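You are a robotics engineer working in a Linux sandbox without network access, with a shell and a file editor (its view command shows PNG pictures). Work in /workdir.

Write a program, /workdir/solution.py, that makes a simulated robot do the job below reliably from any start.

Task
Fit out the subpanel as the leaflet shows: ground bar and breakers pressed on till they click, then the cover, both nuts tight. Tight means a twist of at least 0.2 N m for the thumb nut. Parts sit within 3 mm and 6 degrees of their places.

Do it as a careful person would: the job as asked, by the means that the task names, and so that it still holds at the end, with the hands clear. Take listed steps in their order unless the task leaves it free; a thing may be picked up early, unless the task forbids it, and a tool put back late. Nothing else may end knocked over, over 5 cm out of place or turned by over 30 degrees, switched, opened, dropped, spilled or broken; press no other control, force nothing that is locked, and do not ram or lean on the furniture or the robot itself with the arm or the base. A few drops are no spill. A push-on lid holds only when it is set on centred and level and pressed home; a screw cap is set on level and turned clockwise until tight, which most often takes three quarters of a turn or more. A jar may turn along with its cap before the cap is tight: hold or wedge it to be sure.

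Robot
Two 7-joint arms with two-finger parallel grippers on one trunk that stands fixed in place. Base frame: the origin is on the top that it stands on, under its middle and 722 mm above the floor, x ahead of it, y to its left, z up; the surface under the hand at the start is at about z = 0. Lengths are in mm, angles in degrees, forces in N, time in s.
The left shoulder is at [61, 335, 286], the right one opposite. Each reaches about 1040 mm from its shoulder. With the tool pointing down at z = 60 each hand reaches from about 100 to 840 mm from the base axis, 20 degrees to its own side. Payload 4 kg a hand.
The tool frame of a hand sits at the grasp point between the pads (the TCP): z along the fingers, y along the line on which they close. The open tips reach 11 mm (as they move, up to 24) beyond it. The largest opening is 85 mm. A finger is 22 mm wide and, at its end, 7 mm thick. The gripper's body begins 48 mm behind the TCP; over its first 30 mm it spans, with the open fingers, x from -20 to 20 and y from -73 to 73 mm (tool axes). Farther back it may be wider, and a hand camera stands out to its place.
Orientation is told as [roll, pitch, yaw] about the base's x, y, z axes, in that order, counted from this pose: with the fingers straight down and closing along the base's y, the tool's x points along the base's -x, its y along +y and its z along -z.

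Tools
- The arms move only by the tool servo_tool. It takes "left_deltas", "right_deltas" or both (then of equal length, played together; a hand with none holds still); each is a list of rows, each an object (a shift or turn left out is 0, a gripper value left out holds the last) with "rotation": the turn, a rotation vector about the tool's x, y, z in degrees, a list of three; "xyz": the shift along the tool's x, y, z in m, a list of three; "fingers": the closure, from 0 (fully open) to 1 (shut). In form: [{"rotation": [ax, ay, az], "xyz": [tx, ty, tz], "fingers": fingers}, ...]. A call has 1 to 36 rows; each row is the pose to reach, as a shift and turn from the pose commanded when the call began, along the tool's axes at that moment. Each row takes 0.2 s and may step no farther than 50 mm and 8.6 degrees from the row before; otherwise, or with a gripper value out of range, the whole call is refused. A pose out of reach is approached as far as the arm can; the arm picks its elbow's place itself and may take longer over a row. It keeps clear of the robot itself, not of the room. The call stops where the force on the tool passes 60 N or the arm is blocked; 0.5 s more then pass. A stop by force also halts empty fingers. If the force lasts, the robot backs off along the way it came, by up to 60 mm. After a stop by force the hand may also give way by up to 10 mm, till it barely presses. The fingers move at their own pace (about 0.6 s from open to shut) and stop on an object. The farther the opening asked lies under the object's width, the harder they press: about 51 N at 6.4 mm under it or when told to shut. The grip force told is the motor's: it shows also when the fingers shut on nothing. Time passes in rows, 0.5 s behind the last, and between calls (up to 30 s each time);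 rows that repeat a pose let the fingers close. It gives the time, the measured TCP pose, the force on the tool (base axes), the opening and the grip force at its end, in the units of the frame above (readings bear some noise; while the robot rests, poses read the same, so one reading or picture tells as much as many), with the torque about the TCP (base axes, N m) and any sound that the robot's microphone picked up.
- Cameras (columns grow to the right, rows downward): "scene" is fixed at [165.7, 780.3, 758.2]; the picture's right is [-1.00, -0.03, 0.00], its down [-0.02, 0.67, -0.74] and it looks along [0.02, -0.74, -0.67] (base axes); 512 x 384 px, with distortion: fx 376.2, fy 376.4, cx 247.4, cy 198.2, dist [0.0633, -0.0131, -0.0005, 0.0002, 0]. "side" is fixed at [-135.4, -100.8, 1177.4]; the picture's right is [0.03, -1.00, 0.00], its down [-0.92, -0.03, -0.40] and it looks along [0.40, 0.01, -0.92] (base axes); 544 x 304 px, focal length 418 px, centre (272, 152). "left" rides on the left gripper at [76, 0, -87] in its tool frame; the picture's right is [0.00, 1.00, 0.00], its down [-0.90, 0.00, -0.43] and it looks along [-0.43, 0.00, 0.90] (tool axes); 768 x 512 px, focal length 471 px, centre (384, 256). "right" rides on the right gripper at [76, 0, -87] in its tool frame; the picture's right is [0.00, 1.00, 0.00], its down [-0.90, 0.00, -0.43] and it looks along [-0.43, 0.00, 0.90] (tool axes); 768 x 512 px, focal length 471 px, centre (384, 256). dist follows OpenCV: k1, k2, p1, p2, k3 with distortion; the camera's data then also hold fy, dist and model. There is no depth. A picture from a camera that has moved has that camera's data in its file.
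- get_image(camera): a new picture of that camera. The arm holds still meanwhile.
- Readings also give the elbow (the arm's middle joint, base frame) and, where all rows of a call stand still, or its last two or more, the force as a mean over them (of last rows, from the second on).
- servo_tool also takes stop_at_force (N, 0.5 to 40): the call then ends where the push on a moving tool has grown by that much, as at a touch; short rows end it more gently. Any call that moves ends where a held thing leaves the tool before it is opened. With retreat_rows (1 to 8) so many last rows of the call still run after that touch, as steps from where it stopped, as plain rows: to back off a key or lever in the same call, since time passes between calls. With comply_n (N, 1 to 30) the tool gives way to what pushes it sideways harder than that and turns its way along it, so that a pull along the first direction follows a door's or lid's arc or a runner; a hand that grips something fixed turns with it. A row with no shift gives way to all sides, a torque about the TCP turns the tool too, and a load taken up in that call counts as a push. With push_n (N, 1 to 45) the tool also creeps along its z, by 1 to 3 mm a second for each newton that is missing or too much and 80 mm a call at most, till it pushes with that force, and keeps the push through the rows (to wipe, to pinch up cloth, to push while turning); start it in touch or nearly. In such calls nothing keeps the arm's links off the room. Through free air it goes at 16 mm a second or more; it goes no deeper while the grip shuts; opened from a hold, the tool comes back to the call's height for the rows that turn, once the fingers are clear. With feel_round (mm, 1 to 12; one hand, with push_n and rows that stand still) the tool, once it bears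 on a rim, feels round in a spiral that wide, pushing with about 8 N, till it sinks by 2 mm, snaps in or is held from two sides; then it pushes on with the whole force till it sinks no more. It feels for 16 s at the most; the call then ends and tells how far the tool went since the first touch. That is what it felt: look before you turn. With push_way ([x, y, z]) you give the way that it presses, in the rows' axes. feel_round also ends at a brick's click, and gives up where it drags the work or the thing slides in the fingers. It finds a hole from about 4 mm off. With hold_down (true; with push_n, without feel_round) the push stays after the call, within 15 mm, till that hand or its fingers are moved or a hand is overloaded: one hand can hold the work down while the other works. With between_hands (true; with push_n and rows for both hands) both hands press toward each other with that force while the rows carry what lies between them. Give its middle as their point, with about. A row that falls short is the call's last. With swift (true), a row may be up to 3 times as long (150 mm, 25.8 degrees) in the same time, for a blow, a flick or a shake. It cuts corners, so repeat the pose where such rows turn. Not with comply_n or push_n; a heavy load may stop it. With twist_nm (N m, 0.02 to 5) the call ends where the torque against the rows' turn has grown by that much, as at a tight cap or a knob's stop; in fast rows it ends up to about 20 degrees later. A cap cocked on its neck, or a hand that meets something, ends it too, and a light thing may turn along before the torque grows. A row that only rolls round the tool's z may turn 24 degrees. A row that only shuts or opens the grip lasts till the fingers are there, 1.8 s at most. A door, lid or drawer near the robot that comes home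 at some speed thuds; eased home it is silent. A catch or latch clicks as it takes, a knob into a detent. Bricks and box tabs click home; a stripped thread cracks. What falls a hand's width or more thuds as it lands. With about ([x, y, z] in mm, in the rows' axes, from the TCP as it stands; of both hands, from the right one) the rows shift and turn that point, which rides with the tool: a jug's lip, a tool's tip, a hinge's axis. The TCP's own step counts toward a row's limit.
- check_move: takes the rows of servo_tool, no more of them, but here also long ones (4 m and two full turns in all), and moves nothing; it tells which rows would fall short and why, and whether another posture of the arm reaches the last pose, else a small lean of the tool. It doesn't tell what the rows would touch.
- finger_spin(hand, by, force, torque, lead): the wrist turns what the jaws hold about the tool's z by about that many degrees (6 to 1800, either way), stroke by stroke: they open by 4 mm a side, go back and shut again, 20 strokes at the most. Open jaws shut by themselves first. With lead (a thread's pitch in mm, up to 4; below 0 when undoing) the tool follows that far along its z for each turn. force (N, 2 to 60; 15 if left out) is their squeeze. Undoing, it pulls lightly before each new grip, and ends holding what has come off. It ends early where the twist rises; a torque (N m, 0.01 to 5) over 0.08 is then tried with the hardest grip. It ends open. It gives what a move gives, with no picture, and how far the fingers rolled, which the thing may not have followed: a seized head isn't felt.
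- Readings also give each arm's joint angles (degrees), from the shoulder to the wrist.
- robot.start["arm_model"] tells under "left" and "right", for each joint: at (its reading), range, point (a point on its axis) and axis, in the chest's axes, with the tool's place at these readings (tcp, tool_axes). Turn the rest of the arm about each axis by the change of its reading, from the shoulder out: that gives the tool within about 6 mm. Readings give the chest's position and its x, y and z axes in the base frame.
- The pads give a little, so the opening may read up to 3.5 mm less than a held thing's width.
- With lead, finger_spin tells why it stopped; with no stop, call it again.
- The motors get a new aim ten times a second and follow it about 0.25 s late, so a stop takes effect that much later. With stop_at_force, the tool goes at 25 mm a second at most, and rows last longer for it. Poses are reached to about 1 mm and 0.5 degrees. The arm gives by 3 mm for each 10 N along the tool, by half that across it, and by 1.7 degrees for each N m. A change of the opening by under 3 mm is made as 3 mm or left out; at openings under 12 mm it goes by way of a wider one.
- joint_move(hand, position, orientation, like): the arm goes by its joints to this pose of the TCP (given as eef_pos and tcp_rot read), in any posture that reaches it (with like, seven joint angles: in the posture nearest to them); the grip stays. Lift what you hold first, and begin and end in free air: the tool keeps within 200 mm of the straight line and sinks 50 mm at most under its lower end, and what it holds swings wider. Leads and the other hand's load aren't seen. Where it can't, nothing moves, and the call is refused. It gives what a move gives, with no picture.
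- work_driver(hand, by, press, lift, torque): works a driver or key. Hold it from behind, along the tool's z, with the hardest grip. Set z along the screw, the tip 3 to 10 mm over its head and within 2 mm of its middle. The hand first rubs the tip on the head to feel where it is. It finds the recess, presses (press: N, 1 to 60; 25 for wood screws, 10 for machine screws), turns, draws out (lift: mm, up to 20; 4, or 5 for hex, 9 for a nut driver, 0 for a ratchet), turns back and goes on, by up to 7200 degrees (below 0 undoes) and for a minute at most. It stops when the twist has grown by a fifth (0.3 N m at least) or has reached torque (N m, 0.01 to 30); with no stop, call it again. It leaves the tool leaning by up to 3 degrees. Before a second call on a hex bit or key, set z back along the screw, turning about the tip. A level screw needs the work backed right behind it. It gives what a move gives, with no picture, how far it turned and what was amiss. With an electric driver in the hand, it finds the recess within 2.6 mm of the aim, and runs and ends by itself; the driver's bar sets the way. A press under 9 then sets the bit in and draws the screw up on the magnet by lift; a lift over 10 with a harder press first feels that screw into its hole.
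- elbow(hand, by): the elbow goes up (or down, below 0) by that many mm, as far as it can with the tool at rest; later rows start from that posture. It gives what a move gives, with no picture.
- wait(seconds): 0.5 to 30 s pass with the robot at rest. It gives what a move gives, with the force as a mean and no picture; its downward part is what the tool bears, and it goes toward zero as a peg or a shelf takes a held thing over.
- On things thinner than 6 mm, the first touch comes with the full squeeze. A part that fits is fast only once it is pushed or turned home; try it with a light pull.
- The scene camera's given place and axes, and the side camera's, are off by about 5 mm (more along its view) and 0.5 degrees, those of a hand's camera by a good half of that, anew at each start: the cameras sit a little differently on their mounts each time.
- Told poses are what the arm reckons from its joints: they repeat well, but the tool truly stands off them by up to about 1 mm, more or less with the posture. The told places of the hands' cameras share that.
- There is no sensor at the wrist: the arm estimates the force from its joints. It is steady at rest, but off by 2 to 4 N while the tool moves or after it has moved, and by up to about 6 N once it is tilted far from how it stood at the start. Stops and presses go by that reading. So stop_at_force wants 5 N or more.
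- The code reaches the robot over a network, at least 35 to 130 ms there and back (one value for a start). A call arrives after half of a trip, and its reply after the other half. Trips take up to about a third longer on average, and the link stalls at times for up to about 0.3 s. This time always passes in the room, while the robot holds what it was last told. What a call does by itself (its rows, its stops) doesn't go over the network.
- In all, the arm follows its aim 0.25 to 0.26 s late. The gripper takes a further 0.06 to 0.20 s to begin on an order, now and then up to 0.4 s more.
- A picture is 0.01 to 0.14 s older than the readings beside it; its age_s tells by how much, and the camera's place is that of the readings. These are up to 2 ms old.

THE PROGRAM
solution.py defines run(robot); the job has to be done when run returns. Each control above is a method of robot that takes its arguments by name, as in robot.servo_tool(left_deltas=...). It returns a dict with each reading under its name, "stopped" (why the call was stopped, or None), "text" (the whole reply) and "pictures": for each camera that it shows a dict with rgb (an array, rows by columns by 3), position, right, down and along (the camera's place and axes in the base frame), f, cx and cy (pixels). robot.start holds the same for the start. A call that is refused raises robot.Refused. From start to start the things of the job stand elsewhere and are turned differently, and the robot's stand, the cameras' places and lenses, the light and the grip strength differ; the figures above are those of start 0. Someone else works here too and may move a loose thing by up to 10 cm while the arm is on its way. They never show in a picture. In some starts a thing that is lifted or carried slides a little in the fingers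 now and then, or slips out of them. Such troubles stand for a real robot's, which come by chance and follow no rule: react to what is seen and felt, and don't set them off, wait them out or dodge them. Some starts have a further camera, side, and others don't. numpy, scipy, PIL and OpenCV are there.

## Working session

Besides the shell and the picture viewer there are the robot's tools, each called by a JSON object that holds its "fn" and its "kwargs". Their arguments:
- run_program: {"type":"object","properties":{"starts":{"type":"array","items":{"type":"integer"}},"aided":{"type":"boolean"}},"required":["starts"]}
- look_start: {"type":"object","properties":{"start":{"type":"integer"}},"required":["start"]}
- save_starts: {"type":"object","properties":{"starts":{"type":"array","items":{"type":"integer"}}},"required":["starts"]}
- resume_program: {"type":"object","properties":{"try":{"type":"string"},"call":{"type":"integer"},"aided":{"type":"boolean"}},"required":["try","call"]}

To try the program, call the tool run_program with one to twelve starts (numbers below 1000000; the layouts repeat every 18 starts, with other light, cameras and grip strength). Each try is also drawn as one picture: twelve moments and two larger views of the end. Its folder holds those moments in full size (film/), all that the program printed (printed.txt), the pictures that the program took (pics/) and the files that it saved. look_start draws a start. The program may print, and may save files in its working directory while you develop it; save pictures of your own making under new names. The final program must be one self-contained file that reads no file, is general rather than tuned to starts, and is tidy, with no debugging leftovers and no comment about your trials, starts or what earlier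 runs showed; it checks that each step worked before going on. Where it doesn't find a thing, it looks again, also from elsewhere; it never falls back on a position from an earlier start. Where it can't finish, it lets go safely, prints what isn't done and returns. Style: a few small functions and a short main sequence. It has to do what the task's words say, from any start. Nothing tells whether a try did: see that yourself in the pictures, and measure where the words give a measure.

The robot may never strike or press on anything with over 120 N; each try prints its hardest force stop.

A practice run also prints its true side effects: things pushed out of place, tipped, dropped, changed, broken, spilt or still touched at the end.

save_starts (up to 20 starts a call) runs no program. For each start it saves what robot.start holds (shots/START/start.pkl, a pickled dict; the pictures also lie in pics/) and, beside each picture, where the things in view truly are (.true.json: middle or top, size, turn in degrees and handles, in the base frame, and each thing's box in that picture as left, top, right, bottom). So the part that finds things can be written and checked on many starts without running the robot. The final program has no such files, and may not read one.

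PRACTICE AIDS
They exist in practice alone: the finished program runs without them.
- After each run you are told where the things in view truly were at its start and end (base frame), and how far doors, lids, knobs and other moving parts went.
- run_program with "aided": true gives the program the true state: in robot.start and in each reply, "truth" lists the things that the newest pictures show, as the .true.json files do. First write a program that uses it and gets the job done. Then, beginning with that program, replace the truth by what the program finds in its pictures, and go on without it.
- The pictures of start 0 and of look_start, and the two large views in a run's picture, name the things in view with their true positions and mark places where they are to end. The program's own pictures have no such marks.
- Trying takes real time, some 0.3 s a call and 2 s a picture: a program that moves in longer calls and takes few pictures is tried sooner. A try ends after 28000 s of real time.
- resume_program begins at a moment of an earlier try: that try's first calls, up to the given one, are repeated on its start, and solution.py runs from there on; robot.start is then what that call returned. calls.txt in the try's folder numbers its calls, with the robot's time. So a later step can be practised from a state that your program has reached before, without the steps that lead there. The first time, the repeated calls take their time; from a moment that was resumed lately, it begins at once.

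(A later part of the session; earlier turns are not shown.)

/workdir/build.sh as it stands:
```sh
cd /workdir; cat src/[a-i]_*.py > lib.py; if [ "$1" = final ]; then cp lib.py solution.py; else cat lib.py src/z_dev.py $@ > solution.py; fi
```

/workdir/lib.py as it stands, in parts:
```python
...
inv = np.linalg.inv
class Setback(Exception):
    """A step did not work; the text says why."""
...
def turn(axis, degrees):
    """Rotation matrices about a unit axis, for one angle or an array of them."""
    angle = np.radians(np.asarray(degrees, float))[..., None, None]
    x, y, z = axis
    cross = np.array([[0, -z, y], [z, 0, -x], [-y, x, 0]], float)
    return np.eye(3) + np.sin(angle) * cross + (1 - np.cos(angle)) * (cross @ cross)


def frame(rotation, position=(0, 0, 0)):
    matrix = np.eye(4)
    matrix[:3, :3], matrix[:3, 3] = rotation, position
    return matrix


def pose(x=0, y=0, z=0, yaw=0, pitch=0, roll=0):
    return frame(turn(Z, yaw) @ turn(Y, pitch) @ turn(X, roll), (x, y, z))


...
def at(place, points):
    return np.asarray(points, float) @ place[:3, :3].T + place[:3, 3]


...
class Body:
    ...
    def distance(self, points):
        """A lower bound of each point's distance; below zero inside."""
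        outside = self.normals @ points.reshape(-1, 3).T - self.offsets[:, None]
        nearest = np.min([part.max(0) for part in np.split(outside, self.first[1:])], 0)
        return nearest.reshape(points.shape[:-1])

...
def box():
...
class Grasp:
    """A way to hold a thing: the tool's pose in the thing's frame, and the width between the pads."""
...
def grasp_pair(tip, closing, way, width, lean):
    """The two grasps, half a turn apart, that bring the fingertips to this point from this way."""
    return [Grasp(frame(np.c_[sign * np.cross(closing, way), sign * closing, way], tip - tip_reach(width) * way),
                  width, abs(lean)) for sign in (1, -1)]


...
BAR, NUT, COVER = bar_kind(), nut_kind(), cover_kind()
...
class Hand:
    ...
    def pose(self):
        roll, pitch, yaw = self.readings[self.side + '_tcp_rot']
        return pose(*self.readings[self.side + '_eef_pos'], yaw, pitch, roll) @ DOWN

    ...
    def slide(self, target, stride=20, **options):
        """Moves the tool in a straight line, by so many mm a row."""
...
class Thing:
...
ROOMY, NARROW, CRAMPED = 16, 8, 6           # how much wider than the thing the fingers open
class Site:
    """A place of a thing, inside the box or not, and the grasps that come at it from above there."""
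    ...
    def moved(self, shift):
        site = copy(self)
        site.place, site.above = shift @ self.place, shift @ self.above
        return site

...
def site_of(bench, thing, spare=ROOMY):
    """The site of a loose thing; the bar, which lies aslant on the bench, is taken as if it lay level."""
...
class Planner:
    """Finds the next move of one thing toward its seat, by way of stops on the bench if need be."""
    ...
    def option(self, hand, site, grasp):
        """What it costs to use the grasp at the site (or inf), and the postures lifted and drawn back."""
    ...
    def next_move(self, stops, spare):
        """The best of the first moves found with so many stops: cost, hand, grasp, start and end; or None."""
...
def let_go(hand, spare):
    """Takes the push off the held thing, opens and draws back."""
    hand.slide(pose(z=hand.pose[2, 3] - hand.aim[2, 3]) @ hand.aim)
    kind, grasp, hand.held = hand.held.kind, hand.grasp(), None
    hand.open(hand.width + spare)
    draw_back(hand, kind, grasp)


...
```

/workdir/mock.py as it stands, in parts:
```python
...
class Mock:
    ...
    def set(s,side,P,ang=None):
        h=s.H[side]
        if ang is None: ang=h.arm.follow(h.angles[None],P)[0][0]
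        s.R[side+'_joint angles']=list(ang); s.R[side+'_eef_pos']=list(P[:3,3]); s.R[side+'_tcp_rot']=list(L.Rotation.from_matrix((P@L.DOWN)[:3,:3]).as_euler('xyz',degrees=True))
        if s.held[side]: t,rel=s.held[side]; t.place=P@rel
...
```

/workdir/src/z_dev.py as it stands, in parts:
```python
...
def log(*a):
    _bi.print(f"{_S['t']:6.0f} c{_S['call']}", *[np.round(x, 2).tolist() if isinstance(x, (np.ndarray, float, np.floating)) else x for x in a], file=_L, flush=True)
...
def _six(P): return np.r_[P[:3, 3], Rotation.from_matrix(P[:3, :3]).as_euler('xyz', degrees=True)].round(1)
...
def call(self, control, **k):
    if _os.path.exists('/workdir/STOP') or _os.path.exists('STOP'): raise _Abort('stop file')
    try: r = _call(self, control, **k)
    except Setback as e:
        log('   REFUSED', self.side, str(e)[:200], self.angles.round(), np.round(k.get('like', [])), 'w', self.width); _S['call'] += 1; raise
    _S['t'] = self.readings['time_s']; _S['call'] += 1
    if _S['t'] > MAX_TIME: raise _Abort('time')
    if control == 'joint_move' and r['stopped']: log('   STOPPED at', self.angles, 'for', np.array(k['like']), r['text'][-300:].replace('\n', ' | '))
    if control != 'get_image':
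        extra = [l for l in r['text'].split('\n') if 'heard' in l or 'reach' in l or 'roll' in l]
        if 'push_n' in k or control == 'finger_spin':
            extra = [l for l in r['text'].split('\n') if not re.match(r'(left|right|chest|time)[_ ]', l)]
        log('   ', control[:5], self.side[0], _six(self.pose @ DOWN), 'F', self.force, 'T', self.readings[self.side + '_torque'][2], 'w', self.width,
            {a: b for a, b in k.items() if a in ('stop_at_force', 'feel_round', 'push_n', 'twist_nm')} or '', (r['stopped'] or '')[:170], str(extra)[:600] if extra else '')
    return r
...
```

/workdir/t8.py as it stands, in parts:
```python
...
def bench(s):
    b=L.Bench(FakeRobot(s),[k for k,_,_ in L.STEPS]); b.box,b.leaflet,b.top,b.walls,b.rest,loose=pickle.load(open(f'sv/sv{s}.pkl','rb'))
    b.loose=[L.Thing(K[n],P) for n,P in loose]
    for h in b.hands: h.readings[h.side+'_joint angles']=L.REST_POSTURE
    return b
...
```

```bash
cd /workdir; cat > src/y_modes.py <<'E'

# dev: set some parts down askew on the box or against its wall, to practise finding and retaking them
_TODO = set([(1, 9), (0, 3, 10), (2, 5), (0, 4, 9), (6, 7, 10), (0, 2, 9)][START % 6]); _rng = np.random.default_rng(START)
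_WALL = [2] if START % 2 == 0 else [0]
MAX_SETBACKS, MAX_TIME = 24, 3000
_advance = advance
def advance(bench, kind, seats, fasten):
    def misplace(bench, hand, seat):
        if len(bench.fitted) not in _TODO: return fasten(bench, hand, seat)
        _TODO.remove(len(bench.fitted)); u = _rng.uniform
        x = seat[:3, 3] + bench.box[:3, :3] @ ([-np.sign(at(inv(bench.box), seat[:3, 3])[0]) * u(15, 90), u(-60, 70), 0] if kind is NUT else [u(-30, 30), u(-12, 12), 0] if kind is BAR else [u(-30, 30), u(-25, 25) + 15, 0])
        k = .5 if kind is BAR else 1
        tool = pose(*x[:2], hand.aim[2, 3] + 10) @ pose(yaw=u(-30, 30) * k, pitch=u(-20, 20) * k, roll=u(-20, 20) * k) @ frame(hand.aim[:3, :3])
        hand.slide(tool); hand.slide(pose(z=-110) @ hand.aim, stride=4, stop_at_force=7)
        bench.clues.append(hand.pose[:3, 3]); let_go(hand, ROOMY); log('MISPLACED', kind.name)
        raise Setback('misplaced for practice')
    return _advance(bench, kind, seats, misplace)
_choose2 = choose
def choose(bench, kind, seats):
    if kind is BAR and _WALL[0] and (parts := [t for t in bench.loose if t.kind is BAR]):
        part, P = parts[0], Planner(bench, parts[0], []); local = at(inv(bench.box), part.middle)
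        if _WALL[0] == 2:
            places = [bench.box @ pose(x, side * 147, -bench.box[2, 3], yaw) @ rest for rest in BAR.rests[3:5] for x in (0, -30, 30, -60, 60) for side in (1, -1) for yaw in (0, 180)]
            places = [p for p in places if P.around.distance(at(p, BAR.skin)).min() > 12]
            P.stops = [[site_of(bench, Thing(BAR, p))] for p in places]
            move = P.next_move(1, ROOMY); _WALL[0] = 1 if move else 0; log('WALL 1', bool(move))
            if move: return P, move
        elif _WALL[0] == 1:
            _WALL[0] = 0; side = np.sign(local[1]); gap = _rng.uniform(2, 22); shift = pose(*bench.box[:3, 1] * (side * (101 + gap) - local[1]))
            site = Site(BAR, site_of(bench, part).place, [], 0); end = site.moved(shift); top = part.middle * [1, 1, 0] + 14 * Z; c = bench.box[:3, 0]
            touches = [Grasp(inv(site.place) @ g.tool, 0) for lean in (0, 15, -15) for g in grasp_pair(top, c, turn(c, lean) @ -Z, 0, lean)]
            move = min([(P.option(h, site, t)[0] + P.option(h, end, t)[0], h, t, site, end) for h, t in product(bench.hands, touches)], key=lambda m: m[0])
            log('WALL 2', move[0], 'gap', gap, local, _six(end.place))
            if move[0] < np.inf and abs(local[1]) < 165: return P, move
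    return _choose2(bench, kind, seats)
E
sh build.sh src/y_modes.py; grep -n "solution\|push_n" mock.py | head; (timeout 560 python mock.py 1020 0 0 > /tmp/a.txt 2>&1 &  timeout 560 python mock.py 1022 0 0 > /tmp/b.txt 2>&1; wait); tail -3 /tmp/a.txt /tmp/b.txt; grep -h -E "WALL|Setback|PLAN gr|Trace|Error|MISPL" /tmp/mock/m_start102[02]/log.txt | cut -c1-170 | head -40
```

```text
43:    def servo_tool(s,left_deltas=None,right_deltas=None,stop_at_force=None,about=(0,0,0),twist_nm=None,push_n=None,**k):
104:    m=Mock(st,*map(float,sys.argv[2:])); runpy.run_path('/workdir/solution.py')['run'](m)
   166 c85 WALL 1 True
   209 c108 WALL 2 37.57 gap 13.57 [-30.0, 147.0, 7.56] [395.6, -48.3, 7.6, 90.0, -0.0, 90.0]
   247 c124 PLAN ground bar left w32 sp16 lean 0/0 cost 410 [427.3, -48.2, 7.6, 90.0, 0.0, 90.0] ->  [523.6, 270.0, 7.6, 90.0, 0.0, 90.0] cpu 8
   282 c144 PLAN ground bar left w32 sp16 lean 30/60 cost 546 [523.6, 270.0, 7.6, 90.0, 0.0, 90.0] ->  [408.4, 191.6, 60.4, 45.0, 90.0, 0.0] cpu 10
   330 c168 PLAN ground bar right w12 sp16 lean 45/45 cost 361 [408.4, 191.6, 60.4, 45.0, 90.0, 0.0] ->  [540.0, 270.0, 0.0, 0.0, 0.0, 0.0] cpu 2
   377 c193 PLAN ground bar left w12 sp16 lean 0/0 cost 93 [540.0, 270.0, 0.0, 0.0, 0.0, 0.0] -> SEAT [347.4, -78.3, 2.5, -0.0, 0.0, -90.0] cpu 0
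   499 c263 MISPLACED 40 A breaker
   499 c263 PRINT Setback: misplaced for practice.
   750 c422 PRINT Setback: no 40 A breaker can be reached.
   912 c521 PRINT Setback: the fingers missed the 40 A breaker.
  1248 c751 PRINT Setback: no 40 A breaker is to be seen.
  1823 c1089 MISPLACED thumb nut
  1823 c1089 PRINT Setback: misplaced for practice.
   157 c83 WALL 1 True
   192 c103 WALL 2 42.97 gap 2.01 [-60.0, 147.0, 7.61] [562.9, 35.8, 7.6, 90.0, 0.0, 180.0]
   215 c114 PLAN ground bar left w32 sp16 lean 0/0 cost 447 [562.5, 79.2, 7.6, 90.0, 0.0, 180.0] ->  [431.6, 108.4, 7.6, 90.0, 0.0, -135.0] cpu 14
   248 c133 PLAN ground bar left w32 sp16 lean 30/60 cost 629 [431.6, 108.4, 7.6, 90.0, -0.0, -135.0] ->  [540.0, 136.4, 60.4, 90.0, -90.0, 0.0] cpu 12
   287 c154 PLAN ground bar left w12 sp16 lean 45/45 cost 346 [540.0, 136.4, 60.4, 90.0, -90.0, 0.0] ->  [420.0, 120.0, 0.0, 0.0, 0.0, 0.0] cpu 3
   328 c176 PLAN ground bar right w12 sp16 lean 0/0 cost 96 [420.0, 120.0, 0.0, 0.0, 0.0, 0.0] -> SEAT [622.9, -0.8, 2.5, 0.0, -0.0, -0.0] cpu 0
   543 c294 MISPLACED 20 A breaker
   543 c294 PRINT Setback: misplaced for practice.
   871 c484 MISPLACED 15 A breaker
   871 c484 PRINT Setback: misplaced for practice.
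   909 c509 PRINT Setback: the fingers missed the 15 A breaker.
   933 c527 PRINT Setback: the fingers missed the 15 A breaker.
   958 c543 PRINT Setback: the fingers missed the 15 A breaker.
   981 c560 PRINT Setback: the 15 A breaker cannot be made out in the fingers.
  1013 c584 PRINT Setback: the fingers missed the 15 A breaker.
  1038 c600 PRINT Setback: the fingers missed the 15 A breaker.
  1065 c619 PRINT Setback: the 15 A breaker cannot be made out in the fingers.
  1089 c636 PRINT Setback: the fingers missed the 15 A breaker.
  1123 c660 PRINT Setback: the fingers missed the 15 A breaker.
  1151 c678 PRINT Setback: the fingers missed the 15 A breaker.
  1177 c696 PRINT Setback: the 15 A breaker cannot be made out in the fingers.
  1203 c714 PRINT Setback: the fingers missed the 15 A breaker.
  1228 c731 PRINT Setback: the fingers missed the 15 A breaker.
  1256 c750 PRINT Setback: the 15 A breaker cannot be made out in the fingers.
  1280 c768 PRINT Setback: the fingers missed the 15 A breaker.
  1307 c785 PRINT Setback: the fingers missed the 15 A breaker.
  1339 c809 PRINT Setback: the 15 A breaker cannot be made out in the fingers.tail: option used in invalid context -- 3
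```

```bash
cd /workdir; rm -rf src_v7; cp -r src src_v7
```

```text
(no output)
```

{"fn": "run_program", "kwargs": {"starts": [1020,1021,1022,1023,1024,1025,1026,1027,1028,1029,1030,1031]}}

```text
start 1020: the program ran to its end; ended at 1970 s after 906 calls; force stops 0; side effects: none; picture: runs/020_start1020/film.png
truly, at the start (base frame, mm): panel cover middle [282.0, -515.0, 22.0], turned -28.0 degrees; forty amp breaker middle [346.0, 332.0, 25.0], turned 7.0 degrees; twenty amp breaker middle [150.0, 170.0, 12.0], turned 159.0 degrees; twenty amp breaker middle [169.0, -128.0, 37.0], turned -2.0 degrees; fifteen amp breaker middle [472.0, 81.0, 12.0], turned -51.0 degrees; twenty amp breaker middle [324.0, 151.0, 12.0], turned -60.0 degrees; fifteen amp breaker middle [263.0, 85.0, 37.0], turned -96.0 degrees; fifteen amp breaker middle [172.0, 357.0, 12.0], turned 175.0 degrees; ground bar middle [519.0, 295.0, 8.0], turned -136.0 degrees; thumb nut middle [348.0, 420.0, 9.0], turned 133.0 degrees; thumb nut middle [227.0, 261.0, 9.0], turned 174.0 degrees; subpanel leaflet middle [659.0, -117.0, 133.0], turned -95.0 degrees
truly, at the end (base frame, mm): panel cover middle [301.0, -81.0, 78.0], turned -90.0 degrees; forty amp breaker middle [274.0, -4.0, 53.0], turned -90.0 degrees; twenty amp breaker middle [274.0, -118.0, 53.0], turned -90.0 degrees; twenty amp breaker middle [274.0, -42.0, 53.0], turned -90.0 degrees; fifteen amp breaker middle [274.0, -169.0, 53.0], turned -90.0 degrees; twenty amp breaker middle [274.0, -67.0, 53.0], turned -90.0 degrees; fifteen amp breaker middle [274.0, -93.0, 53.0], turned -90.0 degrees; fifteen amp breaker middle [274.0, -143.0, 53.0], turned -90.0 degrees; ground bar middle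 [350.0, -80.0, 20.0], turned -90.0 degrees; thumb nut middle [300.0, -209.0, 77.0], turned 35.0 degrees; thumb nut middle [300.0, 49.0, 77.0], turned 62.0 degrees
The subpanel is fitted out. 1964.9

start 1021: the program ran to its end; ended at 3001 s after 1533 calls; force stops 0; side effects: none; picture: runs/020_start1021/film.png
truly, at the start (base frame, mm): panel cover middle [320.0, -398.0, 24.0], turned 38.0 degrees; forty amp breaker middle [288.0, 469.0, 25.0], turned -85.0 degrees; twenty amp breaker middle [237.0, 353.0, 12.0], turned 34.0 degrees; twenty amp breaker middle [202.0, 104.0, 37.0], turned -82.0 degrees; fifteen amp breaker middle [97.0, 147.0, 12.0], turned 141.0 degrees; twenty amp breaker middle [456.0, -75.0, 12.0], turned -6.0 degrees; fifteen amp breaker middle [386.0, 204.0, 12.0], turned -33.0 degrees; fifteen amp breaker middle [431.0, 388.0, 12.0], turned 41.0 degrees; ground bar middle [565.0, 191.0, 8.0], turned -148.0 degrees; thumb nut middle [416.0, 55.0, 9.0], turned 140.0 degrees; thumb nut middle [282.0, 205.0, 9.0], turned 142.0 degrees; subpanel leaflet middle [655.0, -124.0, 133.0], turned -78.0 degrees; batten rest middle [376.0, -343.0, 6.0], turned -85.0 degrees
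truly, at the end (base frame, mm): panel cover middle [299.0, -79.0, 78.0], turned -90.0 degrees; forty amp breaker middle [274.0, -4.0, 53.0], turned -90.0 degrees; twenty amp breaker middle [274.0, -118.0, 53.0], turned -90.0 degrees; twenty amp breaker middle [274.0, -42.0, 53.0], turned -90.0 degrees; fifteen amp breaker middle [274.0, -143.0, 53.0], turned -90.0 degrees; twenty amp breaker middle [274.0, -67.0, 53.0], turned -90.0 degrees; fifteen amp breaker middle [274.0, -93.0, 53.0], turned -90.0 degrees; fifteen amp breaker middle [274.0, -169.0, 53.0], turned -90.0 degrees; ground bar middle [350.0, -80.0, 20.0], turned -90.0 degrees; thumb nut middle [300.0, 49.0, 77.0], turned 6.0 degrees; thumb nut middle [237.0, -133.0, 77.0], turned 15.0 degrees
abort time

start 1022: the program ran to its end; ended at 3002 s after 1413 calls; force stops 0; side effects: wj nut2 is still touched; picture: runs/020_start1022/film.png
truly, at the start (base frame, mm): panel cover middle [882.0, -201.0, 24.0], turned -82.0 degrees; forty amp breaker middle [422.0, -279.0, 25.0], turned -115.0 degrees; twenty amp breaker middle [288.0, -277.0, 12.0], turned -101.0 degrees; twenty amp breaker middle [684.0, 103.0, 12.0], turned 173.0 degrees; fifteen amp breaker middle [280.0, 59.0, 12.0], turned 11.0 degrees; twenty amp breaker middle [126.0, -68.0, 12.0], turned 153.0 degrees; fifteen amp breaker middle [432.0, -29.0, 12.0], turned 123.0 degrees; fifteen amp breaker middle [237.0, 186.0, 12.0], turned -60.0 degrees; ground bar middle [428.0, 82.0, 8.0], turned 180.0 degrees; thumb nut middle [445.0, -190.0, 9.0], turned -95.0 degrees; thumb nut middle [357.0, -147.0, 9.0], turned 118.0 degrees; subpanel leaflet middle [680.0, 298.0, 133.0], turned -7.0 degrees
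truly, at the end (base frame, mm): panel cover middle [630.0, -51.0, 78.0], turned 0.0 degrees; forty amp breaker middle [554.0, -76.0, 53.0], turned 0.0 degrees; twenty amp breaker middle [592.0, -76.0, 53.0], turned 0.0 degrees; twenty amp breaker middle [617.0, -76.0, 53.0], turned 0.0 degrees; fifteen amp breaker middle [719.0, -76.0, 53.0], turned 0.0 degrees; twenty amp breaker middle [668.0, -76.0, 53.0], turned 0.0 degrees; fifteen amp breaker middle [643.0, -76.0, 53.0], turned 0.0 degrees; fifteen amp breaker middle [693.0, -76.0, 53.0], turned 0.0 degrees; ground bar middle [630.0, 0.0, 20.0], turned 0.0 degrees; thumb nut middle [501.0, -50.0, 77.0], turned -145.0 degrees; thumb nut middle [759.0, -50.0, 79.0], turned 92.0 degrees; batten rest middle [917.0, -95.0, 6.0], turned 4.0 degrees; subpanel leaflet middle [680.0, 298.0, 133.0], turned -7.0 degrees
abort time

start 1023: the program ran to its end; ended at 3001 s after 1299 calls; force stops 0; side effects: none; picture: runs/020_start1023/film.png
truly, at the start (base frame, mm): panel cover middle [247.0, -28.0, 24.0], turned -173.0 degrees; forty amp breaker middle [177.0, 693.0, 25.0], turned 108.0 degrees; twenty amp breaker middle [257.0, 451.0, 12.0], turned 153.0 degrees; twenty amp breaker middle [445.0, 211.0, 12.0], turned -75.0 degrees; fifteen amp breaker middle [450.0, 401.0, 12.0], turned -105.0 degrees; twenty amp breaker middle [284.0, 563.0, 12.0], turned 97.0 degrees; fifteen amp breaker middle [412.0, 487.0, 12.0], turned 151.0 degrees; fifteen amp breaker middle [448.0, 652.0, 12.0], turned -39.0 degrees; ground bar middle [568.0, 468.0, 8.0], turned 35.0 degrees; thumb nut middle [66.0, 497.0, 9.0], turned -22.0 degrees; thumb nut middle [115.0, 558.0, 9.0], turned -72.0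 degrees; batten rest middle [241.0, -59.0, 6.0], turned -74.0 degrees; subpanel leaflet middle [644.0, 125.0, 133.0], turned -82.0 degrees
truly, at the end (base frame, mm): panel cover middle [247.0, -28.0, 24.0], turned -173.0 degrees; forty amp breaker middle [274.0, 296.0, 53.0], turned -90.0 degrees; twenty amp breaker middle [274.0, 148.0, 54.0], turned 65.0 degrees; twenty amp breaker middle [274.0, 234.0, 53.0], turned -91.0 degrees; fifteen amp breaker middle [450.0, 401.0, 12.0], turned -105.0 degrees; twenty amp breaker middle [274.0, 259.0, 53.0], turned -90.0 degrees; fifteen amp breaker middle [412.0, 487.0, 12.0], turned 151.0 degrees; fifteen amp breaker middle [448.0, 652.0, 12.0], turned -39.0 degrees; ground bar middle [350.0, 220.0, 20.0], turned -90.0 degrees; thumb nut middle [66.0, 497.0, 9.0], turned -22.0 degrees; thumb nut middle [115.0, 558.0, 9.0], turned -72.0 degrees; subpanel leaflet middle [644.0, 125.0, 133.0], turned -82.0 degrees
abort time

start 1024: the program ran to its end; ended at 3001 s after 1398 calls; force stops 0; side effects: none; picture: runs/020_start1024/film.png
truly, at the start (base frame, mm): panel cover middle [344.0, -420.0, 21.0], turned -38.0 degrees; forty amp breaker middle [542.0, 356.0, 25.0], turned 86.0 degrees; twenty amp breaker middle [146.0, 223.0, 12.0], turned -60.0 degrees; twenty amp breaker middle [434.0, 159.0, 12.0], turned -116.0 degrees; fifteen amp breaker middle [477.0, 455.0, 12.0], turned 158.0 degrees; twenty amp breaker middle [460.0, -31.0, 12.0], turned 98.0 degrees; fifteen amp breaker middle [359.0, 352.0, 12.0], turned -153.0 degrees; fifteen amp breaker middle [441.0, 236.0, 12.0], turned -18.0 degrees; ground bar middle [192.0, 433.0, 8.0], turned -107.0 degrees; thumb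 nut middle [364.0, 479.0, 9.0], turned 139.0 degrees; thumb nut middle [350.0, 246.0, 9.0], turned 112.0 degrees; subpanel leaflet middle [658.0, 32.0, 133.0], turned -84.0 degrees
truly, at the end (base frame, mm): panel cover middle [344.0, -420.0, 21.0], turned -38.0 degrees; forty amp breaker middle [274.0, 46.0, 53.0], turned -90.0 degrees; twenty amp breaker middle [274.0, -68.0, 53.0], turned -90.0 degrees; twenty amp breaker middle [274.0, -17.0, 53.0], turned -90.0 degrees; fifteen amp breaker middle [349.0, -131.0, 47.0], turned 90.0 degrees; twenty amp breaker middle [274.0, 8.0, 53.0], turned -90.0 degrees; fifteen amp breaker middle [274.0, -94.0, 54.0], turned -90.0 degrees; fifteen amp breaker middle [274.0, -43.0, 53.0], turned -90.0 degrees; ground bar middle [350.0, -30.0, 20.0], turned 90.0 degrees; thumb nut middle [364.0, 479.0, 9.0], turned 139.0 degrees; thumb nut middle [350.0, 246.0, 9.0], turned 112.0 degrees; subpanel leaflet middle [658.0, 32.0, 133.0], turned -84.0 degrees
abort time

start 1025: the program ran to its end; ended at 603 s after 217 calls; force stops 0; side effects: none; picture: runs/020_start1025/film.png
truly, at the start (base frame, mm): panel cover middle [927.0, -162.0, 24.0], turned -56.0 degrees; forty amp breaker middle [140.0, -94.0, 25.0], turned 43.0 degrees; twenty amp breaker middle [312.0, -252.0, 12.0], turned -132.0 degrees; twenty amp breaker middle [336.0, 215.0, 12.0], turned 112.0 degrees; fifteen amp breaker middle [327.0, 81.0, 12.0], turned -17.0 degrees; twenty amp breaker middle [503.0, -204.0, 12.0], turned 163.0 degrees; fifteen amp breaker middle [148.0, 72.0, 12.0], turned 6.0 degrees; fifteen amp breaker middle [447.0, 63.0, 12.0], turned -111.0 degrees; ground bar middle [229.0, 208.0, 8.0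], turned -84.0 degrees; thumb nut middle [311.0, 6.0, 9.0], turned 33.0 degrees; thumb nut middle [360.0, -74.0, 9.0], turned -175.0 degrees; subpanel leaflet middle [685.0, 290.0, 133.0], turned -5.0 degrees
truly, at the end (base frame, mm): panel cover middle [927.0, -162.0, 24.0], turned -56.0 degrees; forty amp breaker middle [140.0, -94.0, 25.0], turned 43.0 degrees; twenty amp breaker middle [312.0, -252.0, 12.0], turned -132.0 degrees; twenty amp breaker middle [336.0, 215.0, 12.0], turned 112.0 degrees; fifteen amp breaker middle [327.0, 81.0, 12.0], turned -17.0 degrees; twenty amp breaker middle [503.0, -204.0, 12.0], turned 163.0 degrees; fifteen amp breaker middle [148.0, 72.0, 12.0], turned 6.0 degrees; fifteen amp breaker middle [447.0, 63.0, 12.0], turned -111.0 degrees; ground bar middle [647.0, -18.0, 21.0], turned 0.0 degrees; thumb nut middle [311.0, 6.0, 9.0], turned 33.0 degrees; thumb nut middle [360.0, -74.0, 9.0], turned -175.0 degrees; subpanel leaflet middle [685.0, 290.0, 133.0], turned -5.0 degrees
                     ~~~~~~~^^^^^^^^^^^^^^^^^^^^
  File "solution.py", line 1778, in choose
    if (kind is BAR or abs(part.place[2, 2]) < .5) and (move := planner.drag_move()):
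                                                                ~~~~~~~~~~~~~~~~~^^
  File "solution.py", line 1505, in drag_move
    for shift in sorted(shifts, key=room, reverse=True)[:4]:
                 ~~~~~~^^^^^^^^^^^^^^^^^^^^^^^^^^^^^^^^
  File "solution.py", line 1494, in room
    return max(moved.room(space(moved.opening(grasp)), grasp) for grasp in roomy.grasps)
ValueError: max() iterable argument is empty

start 1026: the program ran to its end; ended at 3004 s after 1411 calls; force stops 0; side effects: none; picture: runs/020_start1026/film.png
truly, at the start (base frame, mm): panel cover middle [303.0, -480.0, 24.0], turned 26.0 degrees; forty amp breaker middle [394.0, 351.0, 25.0], turned 162.0 degrees; twenty amp breaker middle [270.0, -8.0, 37.0], turned 68.0 degrees; twenty amp breaker middle [134.0, 32.0, 12.0], turned 96.0 degrees; fifteen amp breaker middle [453.0, -34.0, 12.0], turned -130.0 degrees; twenty amp breaker middle [288.0, 377.0, 12.0], turned -79.0 degrees; fifteen amp breaker middle [134.0, 181.0, 12.0], turned 170.0 degrees; fifteen amp breaker middle [333.0, 146.0, 12.0], turned -135.0 degrees; ground bar middle [516.0, 103.0, 8.0], turned 116.0 degrees; thumb nut middle [531.0, 210.0, 9.0], turned -15.0 degrees; thumb nut middle [397.0, 245.0, 9.0], turned -66.0 degrees; subpanel leaflet middle [670.0, -195.0, 133.0], turned -94.0 degrees; batten rest middle [364.0, -507.0, 6.0], turned -63.0 degrees
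truly, at the end (base frame, mm): panel cover middle [300.0, -179.0, 78.0], turned -90.0 degrees; forty amp breaker middle [274.0, -104.0, 53.0], turned -90.0 degrees; twenty amp breaker middle [274.0, -142.0, 53.0], turned -90.0 degrees; twenty amp breaker middle [274.0, -167.0, 53.0], turned -90.0 degrees; fifteen amp breaker middle [274.0, -193.0, 53.0], turned -90.0 degrees; twenty amp breaker middle [274.0, -218.0, 53.0], turned -90.0 degrees; fifteen amp breaker middle [274.0, -269.0, 53.0], turned -90.0 degrees; fifteen amp breaker middle [274.0, -243.0, 53.0], turned -90.0 degrees; ground bar middle [350.0, -180.0, 20.0], turned -90.0 degrees; thumb nut middle [300.0, -51.0, 77.0], turned 160.0 degrees; thumb nut middle [346.0, 250.0, 12.0], turned 141.0 degrees
abort time

start 1027: the program ran to its end; ended at 752 s after 238 calls; force stops 0; side effects: none; picture: runs/020_start1027/film.png
truly, at the start (base frame, mm): panel cover middle [217.0, -579.0, 20.0], turned 138.0 degrees; forty amp breaker middle [145.0, 196.0, 25.0], turned 20.0 degrees; twenty amp breaker middle [241.0, 304.0, 12.0], turned 161.0 degrees; twenty amp breaker middle [360.0, 67.0, 12.0], turned 95.0 degrees; fifteen amp breaker middle [133.0, -16.0, 12.0], turned -83.0 degrees; twenty amp breaker middle [231.0, 27.0, 12.0], turned 89.0 degrees; fifteen amp breaker middle [331.0, 179.0, 12.0], turned 146.0 degrees; fifteen amp breaker middle [477.0, 180.0, 12.0], turned -32.0 degrees; ground bar middle [400.0, 313.0, 8.0], turned -176.0 degrees; thumb nut middle [562.0, -32.0, 9.0], turned 75.0 degrees; thumb nut middle [429.0, -29.0, 9.0], turned -22.0 degrees; subpanel leaflet middle [546.0, -290.0, 133.0], turned -80.0 degrees
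truly, at the end (base frame, mm): panel cover middle [217.0, -579.0, 20.0], turned 138.0 degrees; forty amp breaker middle [145.0, 196.0, 25.0], turned 20.0 degrees; twenty amp breaker middle [241.0, 304.0, 12.0], turned 161.0 degrees; twenty amp breaker middle [360.0, 67.0, 12.0], turned 95.0 degrees; fifteen amp breaker middle [133.0, -16.0, 12.0], turned -83.0 degrees; twenty amp breaker middle [231.0, 27.0, 12.0], turned 89.0 degrees; fifteen amp breaker middle [331.0, 179.0, 12.0], turned 146.0 degrees; fifteen amp breaker middle [477.0, 180.0, 12.0], turned -32.0 degrees; ground bar middle [367.0, -144.0, 21.0], turned -90.0 degrees; thumb nut middle [562.0, -32.0, 9.0], turned 75.0 degrees; thumb nut middle [429.0, -29.0, 9.0], turned -22.0 degrees
Not done: no ground bar can be reached; not fitted: ground bar, 40 A breaker, 20 A breaker, 20 A breaker, 20 A breaker, 15 A breaker, 15 A breaker, 15 A breaker, cover, thumb nut, thumb nut 724.4

start 1028: the program ran to its end; ended at 2623 s after 1205 calls; force stops 0; side effects: none; picture: runs/020_start1028/film.png
truly, at the start (base frame, mm): panel cover middle [323.0, -477.0, 20.0], turned -75.0 degrees; forty amp breaker middle [496.0, 195.0, 25.0], turned 152.0 degrees; twenty amp breaker middle [286.0, 339.0, 12.0], turned -135.0 degrees; twenty amp breaker middle [429.0, 355.0, 12.0], turned 121.0 degrees; fifteen amp breaker middle [22.0, 109.0, 12.0], turned 8.0 degrees; twenty amp breaker middle [383.0, 7.0, 12.0], turned -90.0 degrees; fifteen amp breaker middle [387.0, 168.0, 12.0], turned 35.0 degrees; fifteen amp breaker middle [19.0, 217.0, 12.0], turned 81.0 degrees; ground bar middle [426.0, -118.0, 8.0], turned -32.0 degrees; thumb nut middle [116.0, 105.0, 9.0], turned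 18.0 degrees; thumb nut middle [450.0, 66.0, 9.0], turned 160.0 degrees; subpanel leaflet middle [617.0, -196.0, 133.0], turned -85.0 degrees; batten rest middle [333.0, -449.0, 6.0], turned -96.0 degrees
truly, at the end (base frame, mm): panel cover middle [249.0, -129.0, 78.0], turned -90.0 degrees; forty amp breaker middle [224.0, -54.0, 53.0], turned -90.0 degrees; twenty amp breaker middle [224.0, -117.0, 53.0], turned -90.0 degrees; twenty amp breaker middle [224.0, -92.0, 53.0], turned -90.0 degrees; fifteen amp breaker middle [224.0, -193.0, 53.0], turned -90.0 degrees; twenty amp breaker middle [224.0, -168.0, 53.0], turned -90.0 degrees; fifteen amp breaker middle [224.0, -143.0, 53.0], turned -90.0 degrees; fifteen amp breaker middle [224.0, -219.0, 53.0], turned -90.0 degrees; ground bar middle [300.0, -130.0, 20.0], turned -90.0 degrees; thumb nut middle [250.0, -1.0, 77.0], turned -113.0 degrees; thumb nut middle [250.0, -259.0, 77.0], turned 62.0 degrees
The subpanel is fitted out. 2617.3

start 1029: the program ran to its end; ended at 476 s after 170 calls; force stops 0; side effects: none; picture: runs/020_start1029/film.png
truly, at the start (base frame, mm): panel cover middle [318.0, -605.0, 21.0], turned 111.0 degrees; forty amp breaker middle [342.0, -53.0, 25.0], turned 137.0 degrees; twenty amp breaker middle [596.0, 36.0, 12.0], turned -62.0 degrees; twenty amp breaker middle [70.0, 108.0, 12.0], turned 163.0 degrees; fifteen amp breaker middle [470.0, -148.0, 12.0], turned -100.0 degrees; twenty amp breaker middle [91.0, -94.0, 12.0], turned 180.0 degrees; fifteen amp breaker middle [391.0, 87.0, 12.0], turned -105.0 degrees; fifteen amp breaker middle [240.0, 158.0, 12.0], turned -85.0 degrees; ground bar middle [241.0, 17.0, 8.0], turned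 77.0 degrees; thumb nut middle [213.0, -102.0, 9.0], turned 123.0 degrees; thumb nut middle [462.0, -26.0, 9.0], turned -168.0 degrees; batten rest middle [327.0, -542.0, 6.0], turned -65.0 degrees; subpanel leaflet middle [669.0, -320.0, 133.0], turned -95.0 degrees
truly, at the end (base frame, mm): panel cover middle [318.0, -605.0, 21.0], turned 111.0 degrees; forty amp breaker middle [342.0, -53.0, 25.0], turned 137.0 degrees; twenty amp breaker middle [596.0, 36.0, 12.0], turned -62.0 degrees; twenty amp breaker middle [70.0, 108.0, 12.0], turned 163.0 degrees; fifteen amp breaker middle [470.0, -148.0, 12.0], turned -100.0 degrees; twenty amp breaker middle [91.0, -94.0, 12.0], turned 180.0 degrees; fifteen amp breaker middle [391.0, 87.0, 12.0], turned -105.0 degrees; fifteen amp breaker middle [240.0, 158.0, 12.0], turned -85.0 degrees; ground bar middle [363.0, -275.0, 16.0], turned -90.0 degrees; thumb nut middle [213.0, -102.0, 9.0], turned 123.0 degrees; thumb nut middle [462.0, -26.0, 9.0], turned -168.0 degrees
Not done: no ground bar can be reached; not fitted: ground bar, 40 A breaker, 20 A breaker, 20 A breaker, 20 A breaker, 15 A breaker, 15 A breaker, 15 A breaker, cover, thumb nut, thumb nut 441.2

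start 1030: the program ran to its end; ended at 3001 s after 1364 calls; force stops 0; side effects: wj nut1 is still touched; picture: runs/020_start1030/film.png
truly, at the start (base frame, mm): panel cover middle [363.0, -372.0, 22.0], turned 3.0 degrees; forty amp breaker middle [473.0, 452.0, 25.0], turned 137.0 degrees; twenty amp breaker middle [470.0, 113.0, 12.0], turned -75.0 degrees; twenty amp breaker middle [449.0, -98.0, 12.0], turned -116.0 degrees; fifteen amp breaker middle [260.0, 275.0, 12.0], turned -22.0 degrees; twenty amp breaker middle [483.0, 319.0, 12.0], turned -29.0 degrees; fifteen amp breaker middle [602.0, 193.0, 12.0], turned 1.0 degrees; fifteen amp breaker middle [284.0, 445.0, 12.0], turned 27.0 degrees; ground bar middle [120.0, 205.0, 8.0], turned -124.0 degrees; thumb nut middle [276.0, 172.0, 9.0], turned -34.0 degrees; thumb nut middle [374.0, 125.0, 9.0], turned 112.0 degrees; subpanel leaflet middle [660.0, -92.0, 133.0], turned -86.0 degrees; batten rest middle [410.0, -391.0, 6.0], turned -87.0 degrees
truly, at the end (base frame, mm): panel cover middle [300.0, -79.0, 78.0], turned -90.0 degrees; forty amp breaker middle [274.0, -4.0, 53.0], turned -90.0 degrees; twenty amp breaker middle [274.0, -67.0, 53.0], turned -90.0 degrees; twenty amp breaker middle [274.0, -42.0, 53.0], turned -90.0 degrees; fifteen amp breaker middle [274.0, -93.0, 53.0], turned -90.0 degrees; twenty amp breaker middle [274.0, -118.0, 53.0], turned -90.0 degrees; fifteen amp breaker middle [274.0, -169.0, 53.0], turned -90.0 degrees; fifteen amp breaker middle [274.0, -143.0, 53.0], turned -90.0 degrees; ground bar middle [350.0, -80.0, 20.0], turned 90.0 degrees; thumb nut middle [300.0, -209.0, 79.0], turned 13.0 degrees; thumb nut middle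 [300.0, 49.0, 77.0], turned -47.0 degrees; batten rest middle [410.0, -391.0, 6.0], turned -87.0 degrees; subpanel leaflet middle [660.0, -92.0, 133.0], turned -86.0 degrees
abort time

start 1031: the program ran to its end; ended at 3002 s after 1416 calls; force stops 0; side effects: none; picture: runs/020_start1031/film.png
truly, at the start (base frame, mm): panel cover middle [314.0, -499.0, 23.0], turned -176.0 degrees; forty amp breaker middle [157.0, 207.0, 25.0], turned 45.0 degrees; twenty amp breaker middle [524.0, 130.0, 12.0], turned 4.0 degrees; twenty amp breaker middle [381.0, 181.0, 12.0], turned 82.0 degrees; fifteen amp breaker middle [184.0, 61.0, 12.0], turned 117.0 degrees; twenty amp breaker middle [454.0, 2.0, 12.0], turned 159.0 degrees; fifteen amp breaker middle [313.0, 62.0, 12.0], turned -44.0 degrees; fifteen amp breaker middle [363.0, 301.0, 12.0], turned -34.0 degrees; ground bar middle [575.0, 246.0, 8.0], turned 158.0 degrees; thumb nut middle [191.0, 340.0, 9.0], turned 146.0 degrees; thumb nut middle [291.0, 161.0, 9.0], turned -36.0 degrees; subpanel leaflet middle [647.0, -232.0, 133.0], turned -91.0 degrees; batten rest middle [374.0, -449.0, 6.0], turned -78.0 degrees
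truly, at the end (base frame, mm): panel cover middle [300.0, -180.0, 78.0], turned -90.0 degrees; forty amp breaker middle [274.0, -104.0, 53.0], turned -90.0 degrees; twenty amp breaker middle [274.0, -167.0, 53.0], turned -90.0 degrees; twenty amp breaker middle [274.0, -142.0, 53.0], turned -90.0 degrees; fifteen amp breaker middle [274.0, -243.0, 53.0], turned -90.0 degrees; twenty amp breaker middle [274.0, -218.0, 53.0], turned -90.0 degrees; fifteen amp breaker middle [274.0, -193.0, 53.0], turned -90.0 degrees; fifteen amp breaker middle [274.0, -269.0, 53.0], turned -90.0 degrees; thumb nut middle [300.0, -51.0, 77.0], turned -25.0 degrees; thumb nut middle [300.0, -309.0, 79.0], turned -136.0 degrees; batten rest middle [374.0, -449.0, 6.0], turned -78.0 degrees; subpanel leaflet middle [647.0, -232.0, 133.0], turned -91.0 degrees
abort time
```

```bash
cd /workdir; grep -H -E "Setback|MISPLACED|Not done|WALL|w0 sp" runs/020_start*/log.txt | grep -v "for practice" | sed 's/runs.020_start//; s/.log.txt//; s/PRINT//; s/Setback: //' | cut -c1-110
```

```text
1020:   166 c80 WALL 1 True
1020:   243 c103 WALL 2 37.14 gap 13.57 [-30.0, 147.0, 7.88] [399.1, -49.9, 7.8, 90.0, 0.0, 89.8]
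1020:   275 c116 PLAN ground bar right w0 sp0 lean 0/0 cost 36 [404.7, -47.9, 7.6, 90.0, 0.0, 94.8] ->  [459.7
1020:   606 c255 MISPLACED 40 A breaker
1020:  1360 c660 MISPLACED thumb nut
1021:   345 c153 MISPLACED ground bar
1021:   518 c230  the fingers missed the 40 A breaker.
1021:   526 c234  the 40 A breaker does not lie as expected.
1021:   844 c393 MISPLACED 20 A breaker
1021:  1825 c875 MISPLACED thumb nut
1021:  2285 c1132  no thumb nut is to be seen.
1021:  2697 c1372  no thumb nut is to be seen.
1022:   180 c86 WALL 1 True
1022:   251 c106 WALL 2 42.15 gap 2.01 [-60.0, 147.0, 7.43] [569.7, 36.4, 7.8, 90.0, -0.0, -180.0]
1022:   327 c139 PLAN ground bar left w0 sp0 lean 0/0 cost 25 [571.1, 41.4, 7.6, 90.0, 0.0, 177.9] ->  [598.6,
1022:   802 c358 MISPLACED 20 A breaker
1022:   928 c428  the 20 A breaker slipped out.
1022:  1093 c504  the 20 A breaker slipped out.
1022:  1298 c609 MISPLACED 15 A breaker
1022:  1561 c730  the 15 A breaker slipped out.
1023:   370 c159 MISPLACED ground bar
1023:  1016 c472 MISPLACED 20 A breaker
1023:  1337 c590  the fingers missed the 20 A breaker.
1023:  1892 c832  no 20 A breaker is to be seen.
1023:  2153 c940  the fingers missed the 20 A breaker.
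1023:  2698 c1175  no 20 A breaker is to be seen.
1024:   147 c77 WALL 1 False
1024:   921 c412  the 20 A breaker has swung round in the fingers.
1024:  1078 c487  the 20 A breaker slipped out.
1024:  1319 c621  the 15 A breaker slipped out.
1024:  1373 c649 MISPLACED 15 A breaker
1024:  1616 c764 MISPLACED 15 A breaker
1024:  1959 c911  the fingers missed the 15 A breaker.
1024:  2536 c1180  no 15 A breaker is to be seen.
1025:   360 c152 MISPLACED ground bar
1025:   380 c160  no ground bar can be reached.
1025:   482 c182  the fingers missed the ground bar.
1025:   508 c192  no ground bar can be reached.
1025:   543 c198 PLAN ground bar right w0 sp0 lean 15/15 cost 47 [647.9, 0.6, 13.0, -85.6, 5.6, 179.2] -> SEAT
1026:   228 c95 WALL 1 True
1026:   282 c117 WALL 2 26.06 gap 5.41 [0.0, 147.0, 7.97] [390.4, -179.4, 7.7, 90.0, -0.0, 90.1]
1026:   316 c130 PLAN ground bar right w0 sp0 lean 0/0 cost 22 [403.3, -179.7, 7.6, 90.0, -0.0, 96.0] ->  [458
1026:   610 c258 MISPLACED 40 A breaker
1026:  1185 c517  no 40 A breaker is to be seen.
1026:  1484 c658  the 20 A breaker slipped out.
1026:  1522 c676  the 20 A breaker slipped out.
1026:  1679 c749  the fingers missed the 20 A breaker.
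1026:  1698 c755  the 20 A breaker does not lie as expected.
1026:  1723 c766  the 20 A breaker slipped out.
1026:  2137 c984  the 15 A breaker slipped out.
1026:  2468 c1163 MISPLACED thumb nut
1027:   209 c87  the fingers missed the ground bar.
1027:   254 c94  the ground bar does not lie as expected.
1027:   456 c168 MISPLACED ground bar
1027:   478 c178 PLAN ground bar right w0 sp0 lean 0/0 cost 48 [359.2, -142.5, 9.7, 31.5, -0.4, 90.7] -> SEAT 
1027:   538 c193 PLAN ground bar right w0 sp0 lean 0/0 cost 40 [357.4, -143.9, 9.0, 29.5, 0.1, 89.6] -> SEAT [
1027:   590 c208  no ground bar can be reached.
1027:   632 c214  no ground bar can be reached.
1027:   664 c220 PLAN ground bar right w0 sp0 lean 0/0 cost 39 [356.9, -143.4, 12.1, 32.5, -1.2, 90.3] -> SEAT
1027:   724 c236  no ground bar can be reached.
1027:   724 c236  Not done: no ground bar can be reached; not fitted: ground bar, 40 A breaker, 20 A breaker, 
1028:   155 c77 WALL 1 False
1028:   331 c141  the ground bar slipped out.
1028:   758 c331  the 20 A breaker slipped out.
1028:   799 c347  the 20 A breaker slipped out.
1028:   911 c399 MISPLACED 20 A breaker
1028:  1331 c614  the 15 A breaker slipped out.
1028:  1363 c629  the 15 A breaker slipped out.
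1028:  1412 c653 MISPLACED 15 A breaker
1029:   338 c149 MISPLACED ground bar
1029:   357 c156  no ground bar can be reached.
1029:   402 c162  no ground bar can be reached.
1029:   441 c168  no ground bar can be reached.
1029:   441 c168  Not done: no ground bar can be reached; not fitted: ground bar, 40 A breaker, 20 A breaker, 
1030:   176 c82 WALL 1 True
1030:   248 c102 WALL 2 77.55 gap 6.74 [-0.0, -147.0, 8.0] [208.8, -79.9, 7.4, 90.0, -0.0, -89.9]
1030:   290 c117 PLAN ground bar left w0 sp0 lean 0/0 cost 80 [201.9, -81.7, 7.6, 90.0, 0.0, -79.9] ->  [154.3
1030:   606 c233  the 40 A breaker slipped out.
1030:   659 c255  the 40 A breaker has swung round in the fingers.
1030:  1287 c601  the 15 A breaker does not go into its place.
1030:  1503 c715 MISPLACED 15 A breaker
1030:  1958 c923 MISPLACED 15 A breaker
1030:  2428 c1123 MISPLACED thumb nut
1030:  2770 c1272  the thumb nut does not lie as expected.
1031:   335 c143 MISPLACED ground bar
1031:   400 c165  the fingers missed the ground bar.
1031:   504 c206  the ground bar sits askew in the fingers.
1031:   809 c352 MISPLACED 20 A breaker
1031:  1751 c807 MISPLACED thumb nut
1031:  2642 c1256  no thumb nut is to be seen.
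```

```bash
cd /workdir; grep -n -E "PLAN|HELD|LOWER|Setback|heard|feel|push_n" runs/020_start1030/log.txt | awk '$2>1100 && $2<1420' | sed "s/'stop_at_force'//; s/stopped in row.*commanded pose/STOP/" | cut -c1-210 | head -60
```

```text
602:  1121 c494   HELD 15 A met 0.77 moved [-0.2, 0.4, 0.3, 0.1, 0.1, -0.1]
606:  1127 c497   HELD 15 A met 0.77 moved [-0.9, 0.0, 0.1, -0.0, 0.0, -0.1]
614:  1141 c504   LOWER 15 A gap 0.06 off [0.1, 0.2, 0.6, 0.0, 0.0, -0.1]
618:  1146 c507 PLAN 15 A breaker left w72 sp16 lean 45/45 cost 396 [420.0, 307.0, 12.2, 90.0, -90.0, 0.0] ->  [420.0, 270.0, 0.0, 0.0, 0.0, 0.0] cpu 3
631:  1169 c518   HELD 15 A met 0.65 moved [0.1, 0.6, 0.0, 0.0, 0.0, -0.1]
638:  1183 c524   HELD 15 A met 0.74 moved [-0.9, -0.1, 0.4, 0.2, -0.3, 0.1]
642:  1193 c527   LOWER 15 A gap 0.27 off [-0.3, 0.2, 0.3, 0.1, 0.1, -0.2]
646:  1198 c530 PLAN 15 A breaker left w42 sp16 lean 0/0 cost 79 [420.0, 270.0, 0.0, 0.0, 0.0, 0.0] -> SEAT [274.2, -92.5, 15.6, 0.1, -0.0, -89.9] cpu 0
658:  1216 c540   HELD 15 A met 0.85 moved [0.0, 0.5, 0.5, 0.1, 0.2, -0.0]
663:  1223 c544   HELD 15 A met 0.74 moved [-0.7, -1.0, 5.2, 0.0, -0.2, -0.0]
671:  1231 c551   LOWER 15 A gap 61.33 off [0.1, -0.1, 61.3, -0.1, -0.2, -0.2]
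672:  1232 c552     servo l [273.9, -93.6, 154.0, -0.0, 0.2, 89.7] F [-1.7, 4.2, 9.0] T 0.13 w 42.0 {'push_n': 10}  
675:  1233 c554   HELD 15 A met 0.74 moved [-0.0, 0.2, 0.0, 0.1, 0.0, -0.1]
683:  1242 c561   LOWER 15 A gap 61.21 off [-0.2, -0.3, 61.2, -0.2, 0.2, 0.3]
684:  1243 c562     servo l [274.0, -93.9, 153.8, 0.1, -0.3, 90.2] F [-0.4, 3.4, 8.4] T 0.1 w 42.0 {'push_n': 10}  
687:  1244 c564   HELD 15 A met 0.71 moved [-0.0, 0.1, -0.1, 0.0, 0.0, -0.1]
693:  1251 c569   LOWER 15 A gap 61.49 off [-0.7, -0.2, 61.5, 0.2, 0.5, -0.1]
694:  1252 c570     servo l [274.0, -94.9, 154.1, 0.0, -0.5, 89.7] F [-0.5, 3.4, 7.9] T 0.15 w 42.0 {'push_n': 10}  
697:  1253 c572   HELD 15 A met 0.76 moved [-0.2, -0.1, 0.1, -0.1, 0.0, 0.0]
705:  1262 c579   LOWER 15 A gap 61.11 off [0.6, -0.1, 61.1, -0.1, -0.3, -0.1]
706:  1263 c580     servo l [274.2, -93.0, 153.8, -0.0, 0.2, 89.7] F [-1.5, 4.9, 10.8] T 0.15 w 42.0 {'push_n': 10}  
709:  1264 c582   HELD 15 A met 0.75 moved [0.0, -0.1, 0.1, -0.0, 0.1, 0.0]
717:  1273 c589   LOWER 15 A gap 61.11 off [0.4, -0.7, 61.1, -0.3, 0.1, -0.1]
718:  1274 c590     servo l [273.7, -96.6, 153.9, 0.1, -0.3, 89.7] F [-1.8, 2.9, 9.9] T 0.08 w 42.0 {'push_n': 10}  
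721:  1275 c592   HELD 15 A met 0.73 moved [0.1, 0.3, 0.1, 0.1, -0.0, -0.1]
729:  1284 c599   LOWER 15 A gap 47.16 off [-0.3, 0.6, 47.2, 0.3, 0.3, -0.0]
730:  1285 c600     servo l [275.1, -92.4, 139.7, 0.2, -0.8, 89.6] F [-0.9, 3.4, 9.8] T -0.03 w 42.0 {'push_n': 10}  
732:  1287 c601 PRINT Setback: the 15 A breaker does not go into its place.
747:  1309 c613 PLAN 15 A breaker left w42 sp16 lean 0/0 cost 79 [421.3, 269.9, 0.0, 0.0, 0.0, -0.4] -> SEAT [274.2, -92.5, 15.6, 0.1, -0.0, -89.9] cpu 1
758:  1327 c622   HELD 15 A met 0.87 moved [-0.4, 0.8, 0.4, -0.0, 0.0, -0.1]
763:  1334 c626   HELD 15 A met 0.73 moved [-0.4, -0.9, 0.0, 0.0, -0.3, 0.1]
776:  1350 c638   LOWER 15 A gap 1.17 off [-0.7, 0.0, 1.2, 0.2, 0.5, 0.0]
783:  1358 c645     servo l [274.3, -92.8, 87.2, 0.2, 0.5, 90.2] F [-2.4, 11.1, 27.2] T 0.05 w 42.0   ['heard: snap']
787:  1362 c648 PLAN 15 A breaker left w48 sp16 lean 0/0 cost 400 [639.4, 196.4, 12.2, 4.8, -90.0, 0.0] ->  [453.8, 213.8, 12.2, -135.0, -90.0, 0.0] cpu 3
802:  1390 c661   HELD 15 A met 0.63 moved [0.0, 0.6, 0.0, 0.1, 0.1, 0.4]
808:  1403 c666   HELD 15 A met 0.61 moved [0.2, 0.2, 0.2, -0.0, 0.2, 0.0]
812:  1412 c669   LOWER 15 A gap -0.13 off [-0.2, 0.6, -0.1, 0.1, 0.1, -0.1]
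816:  1417 c672 PLAN 15 A breaker left w72 sp16 lean 45/45 cost 319 [453.8, 213.8, 12.2, -135.0, -90.0, 0.0] ->  [390.0, 330.0, 0.0, 0.0, 0.0, -45.0] cpu 2
```

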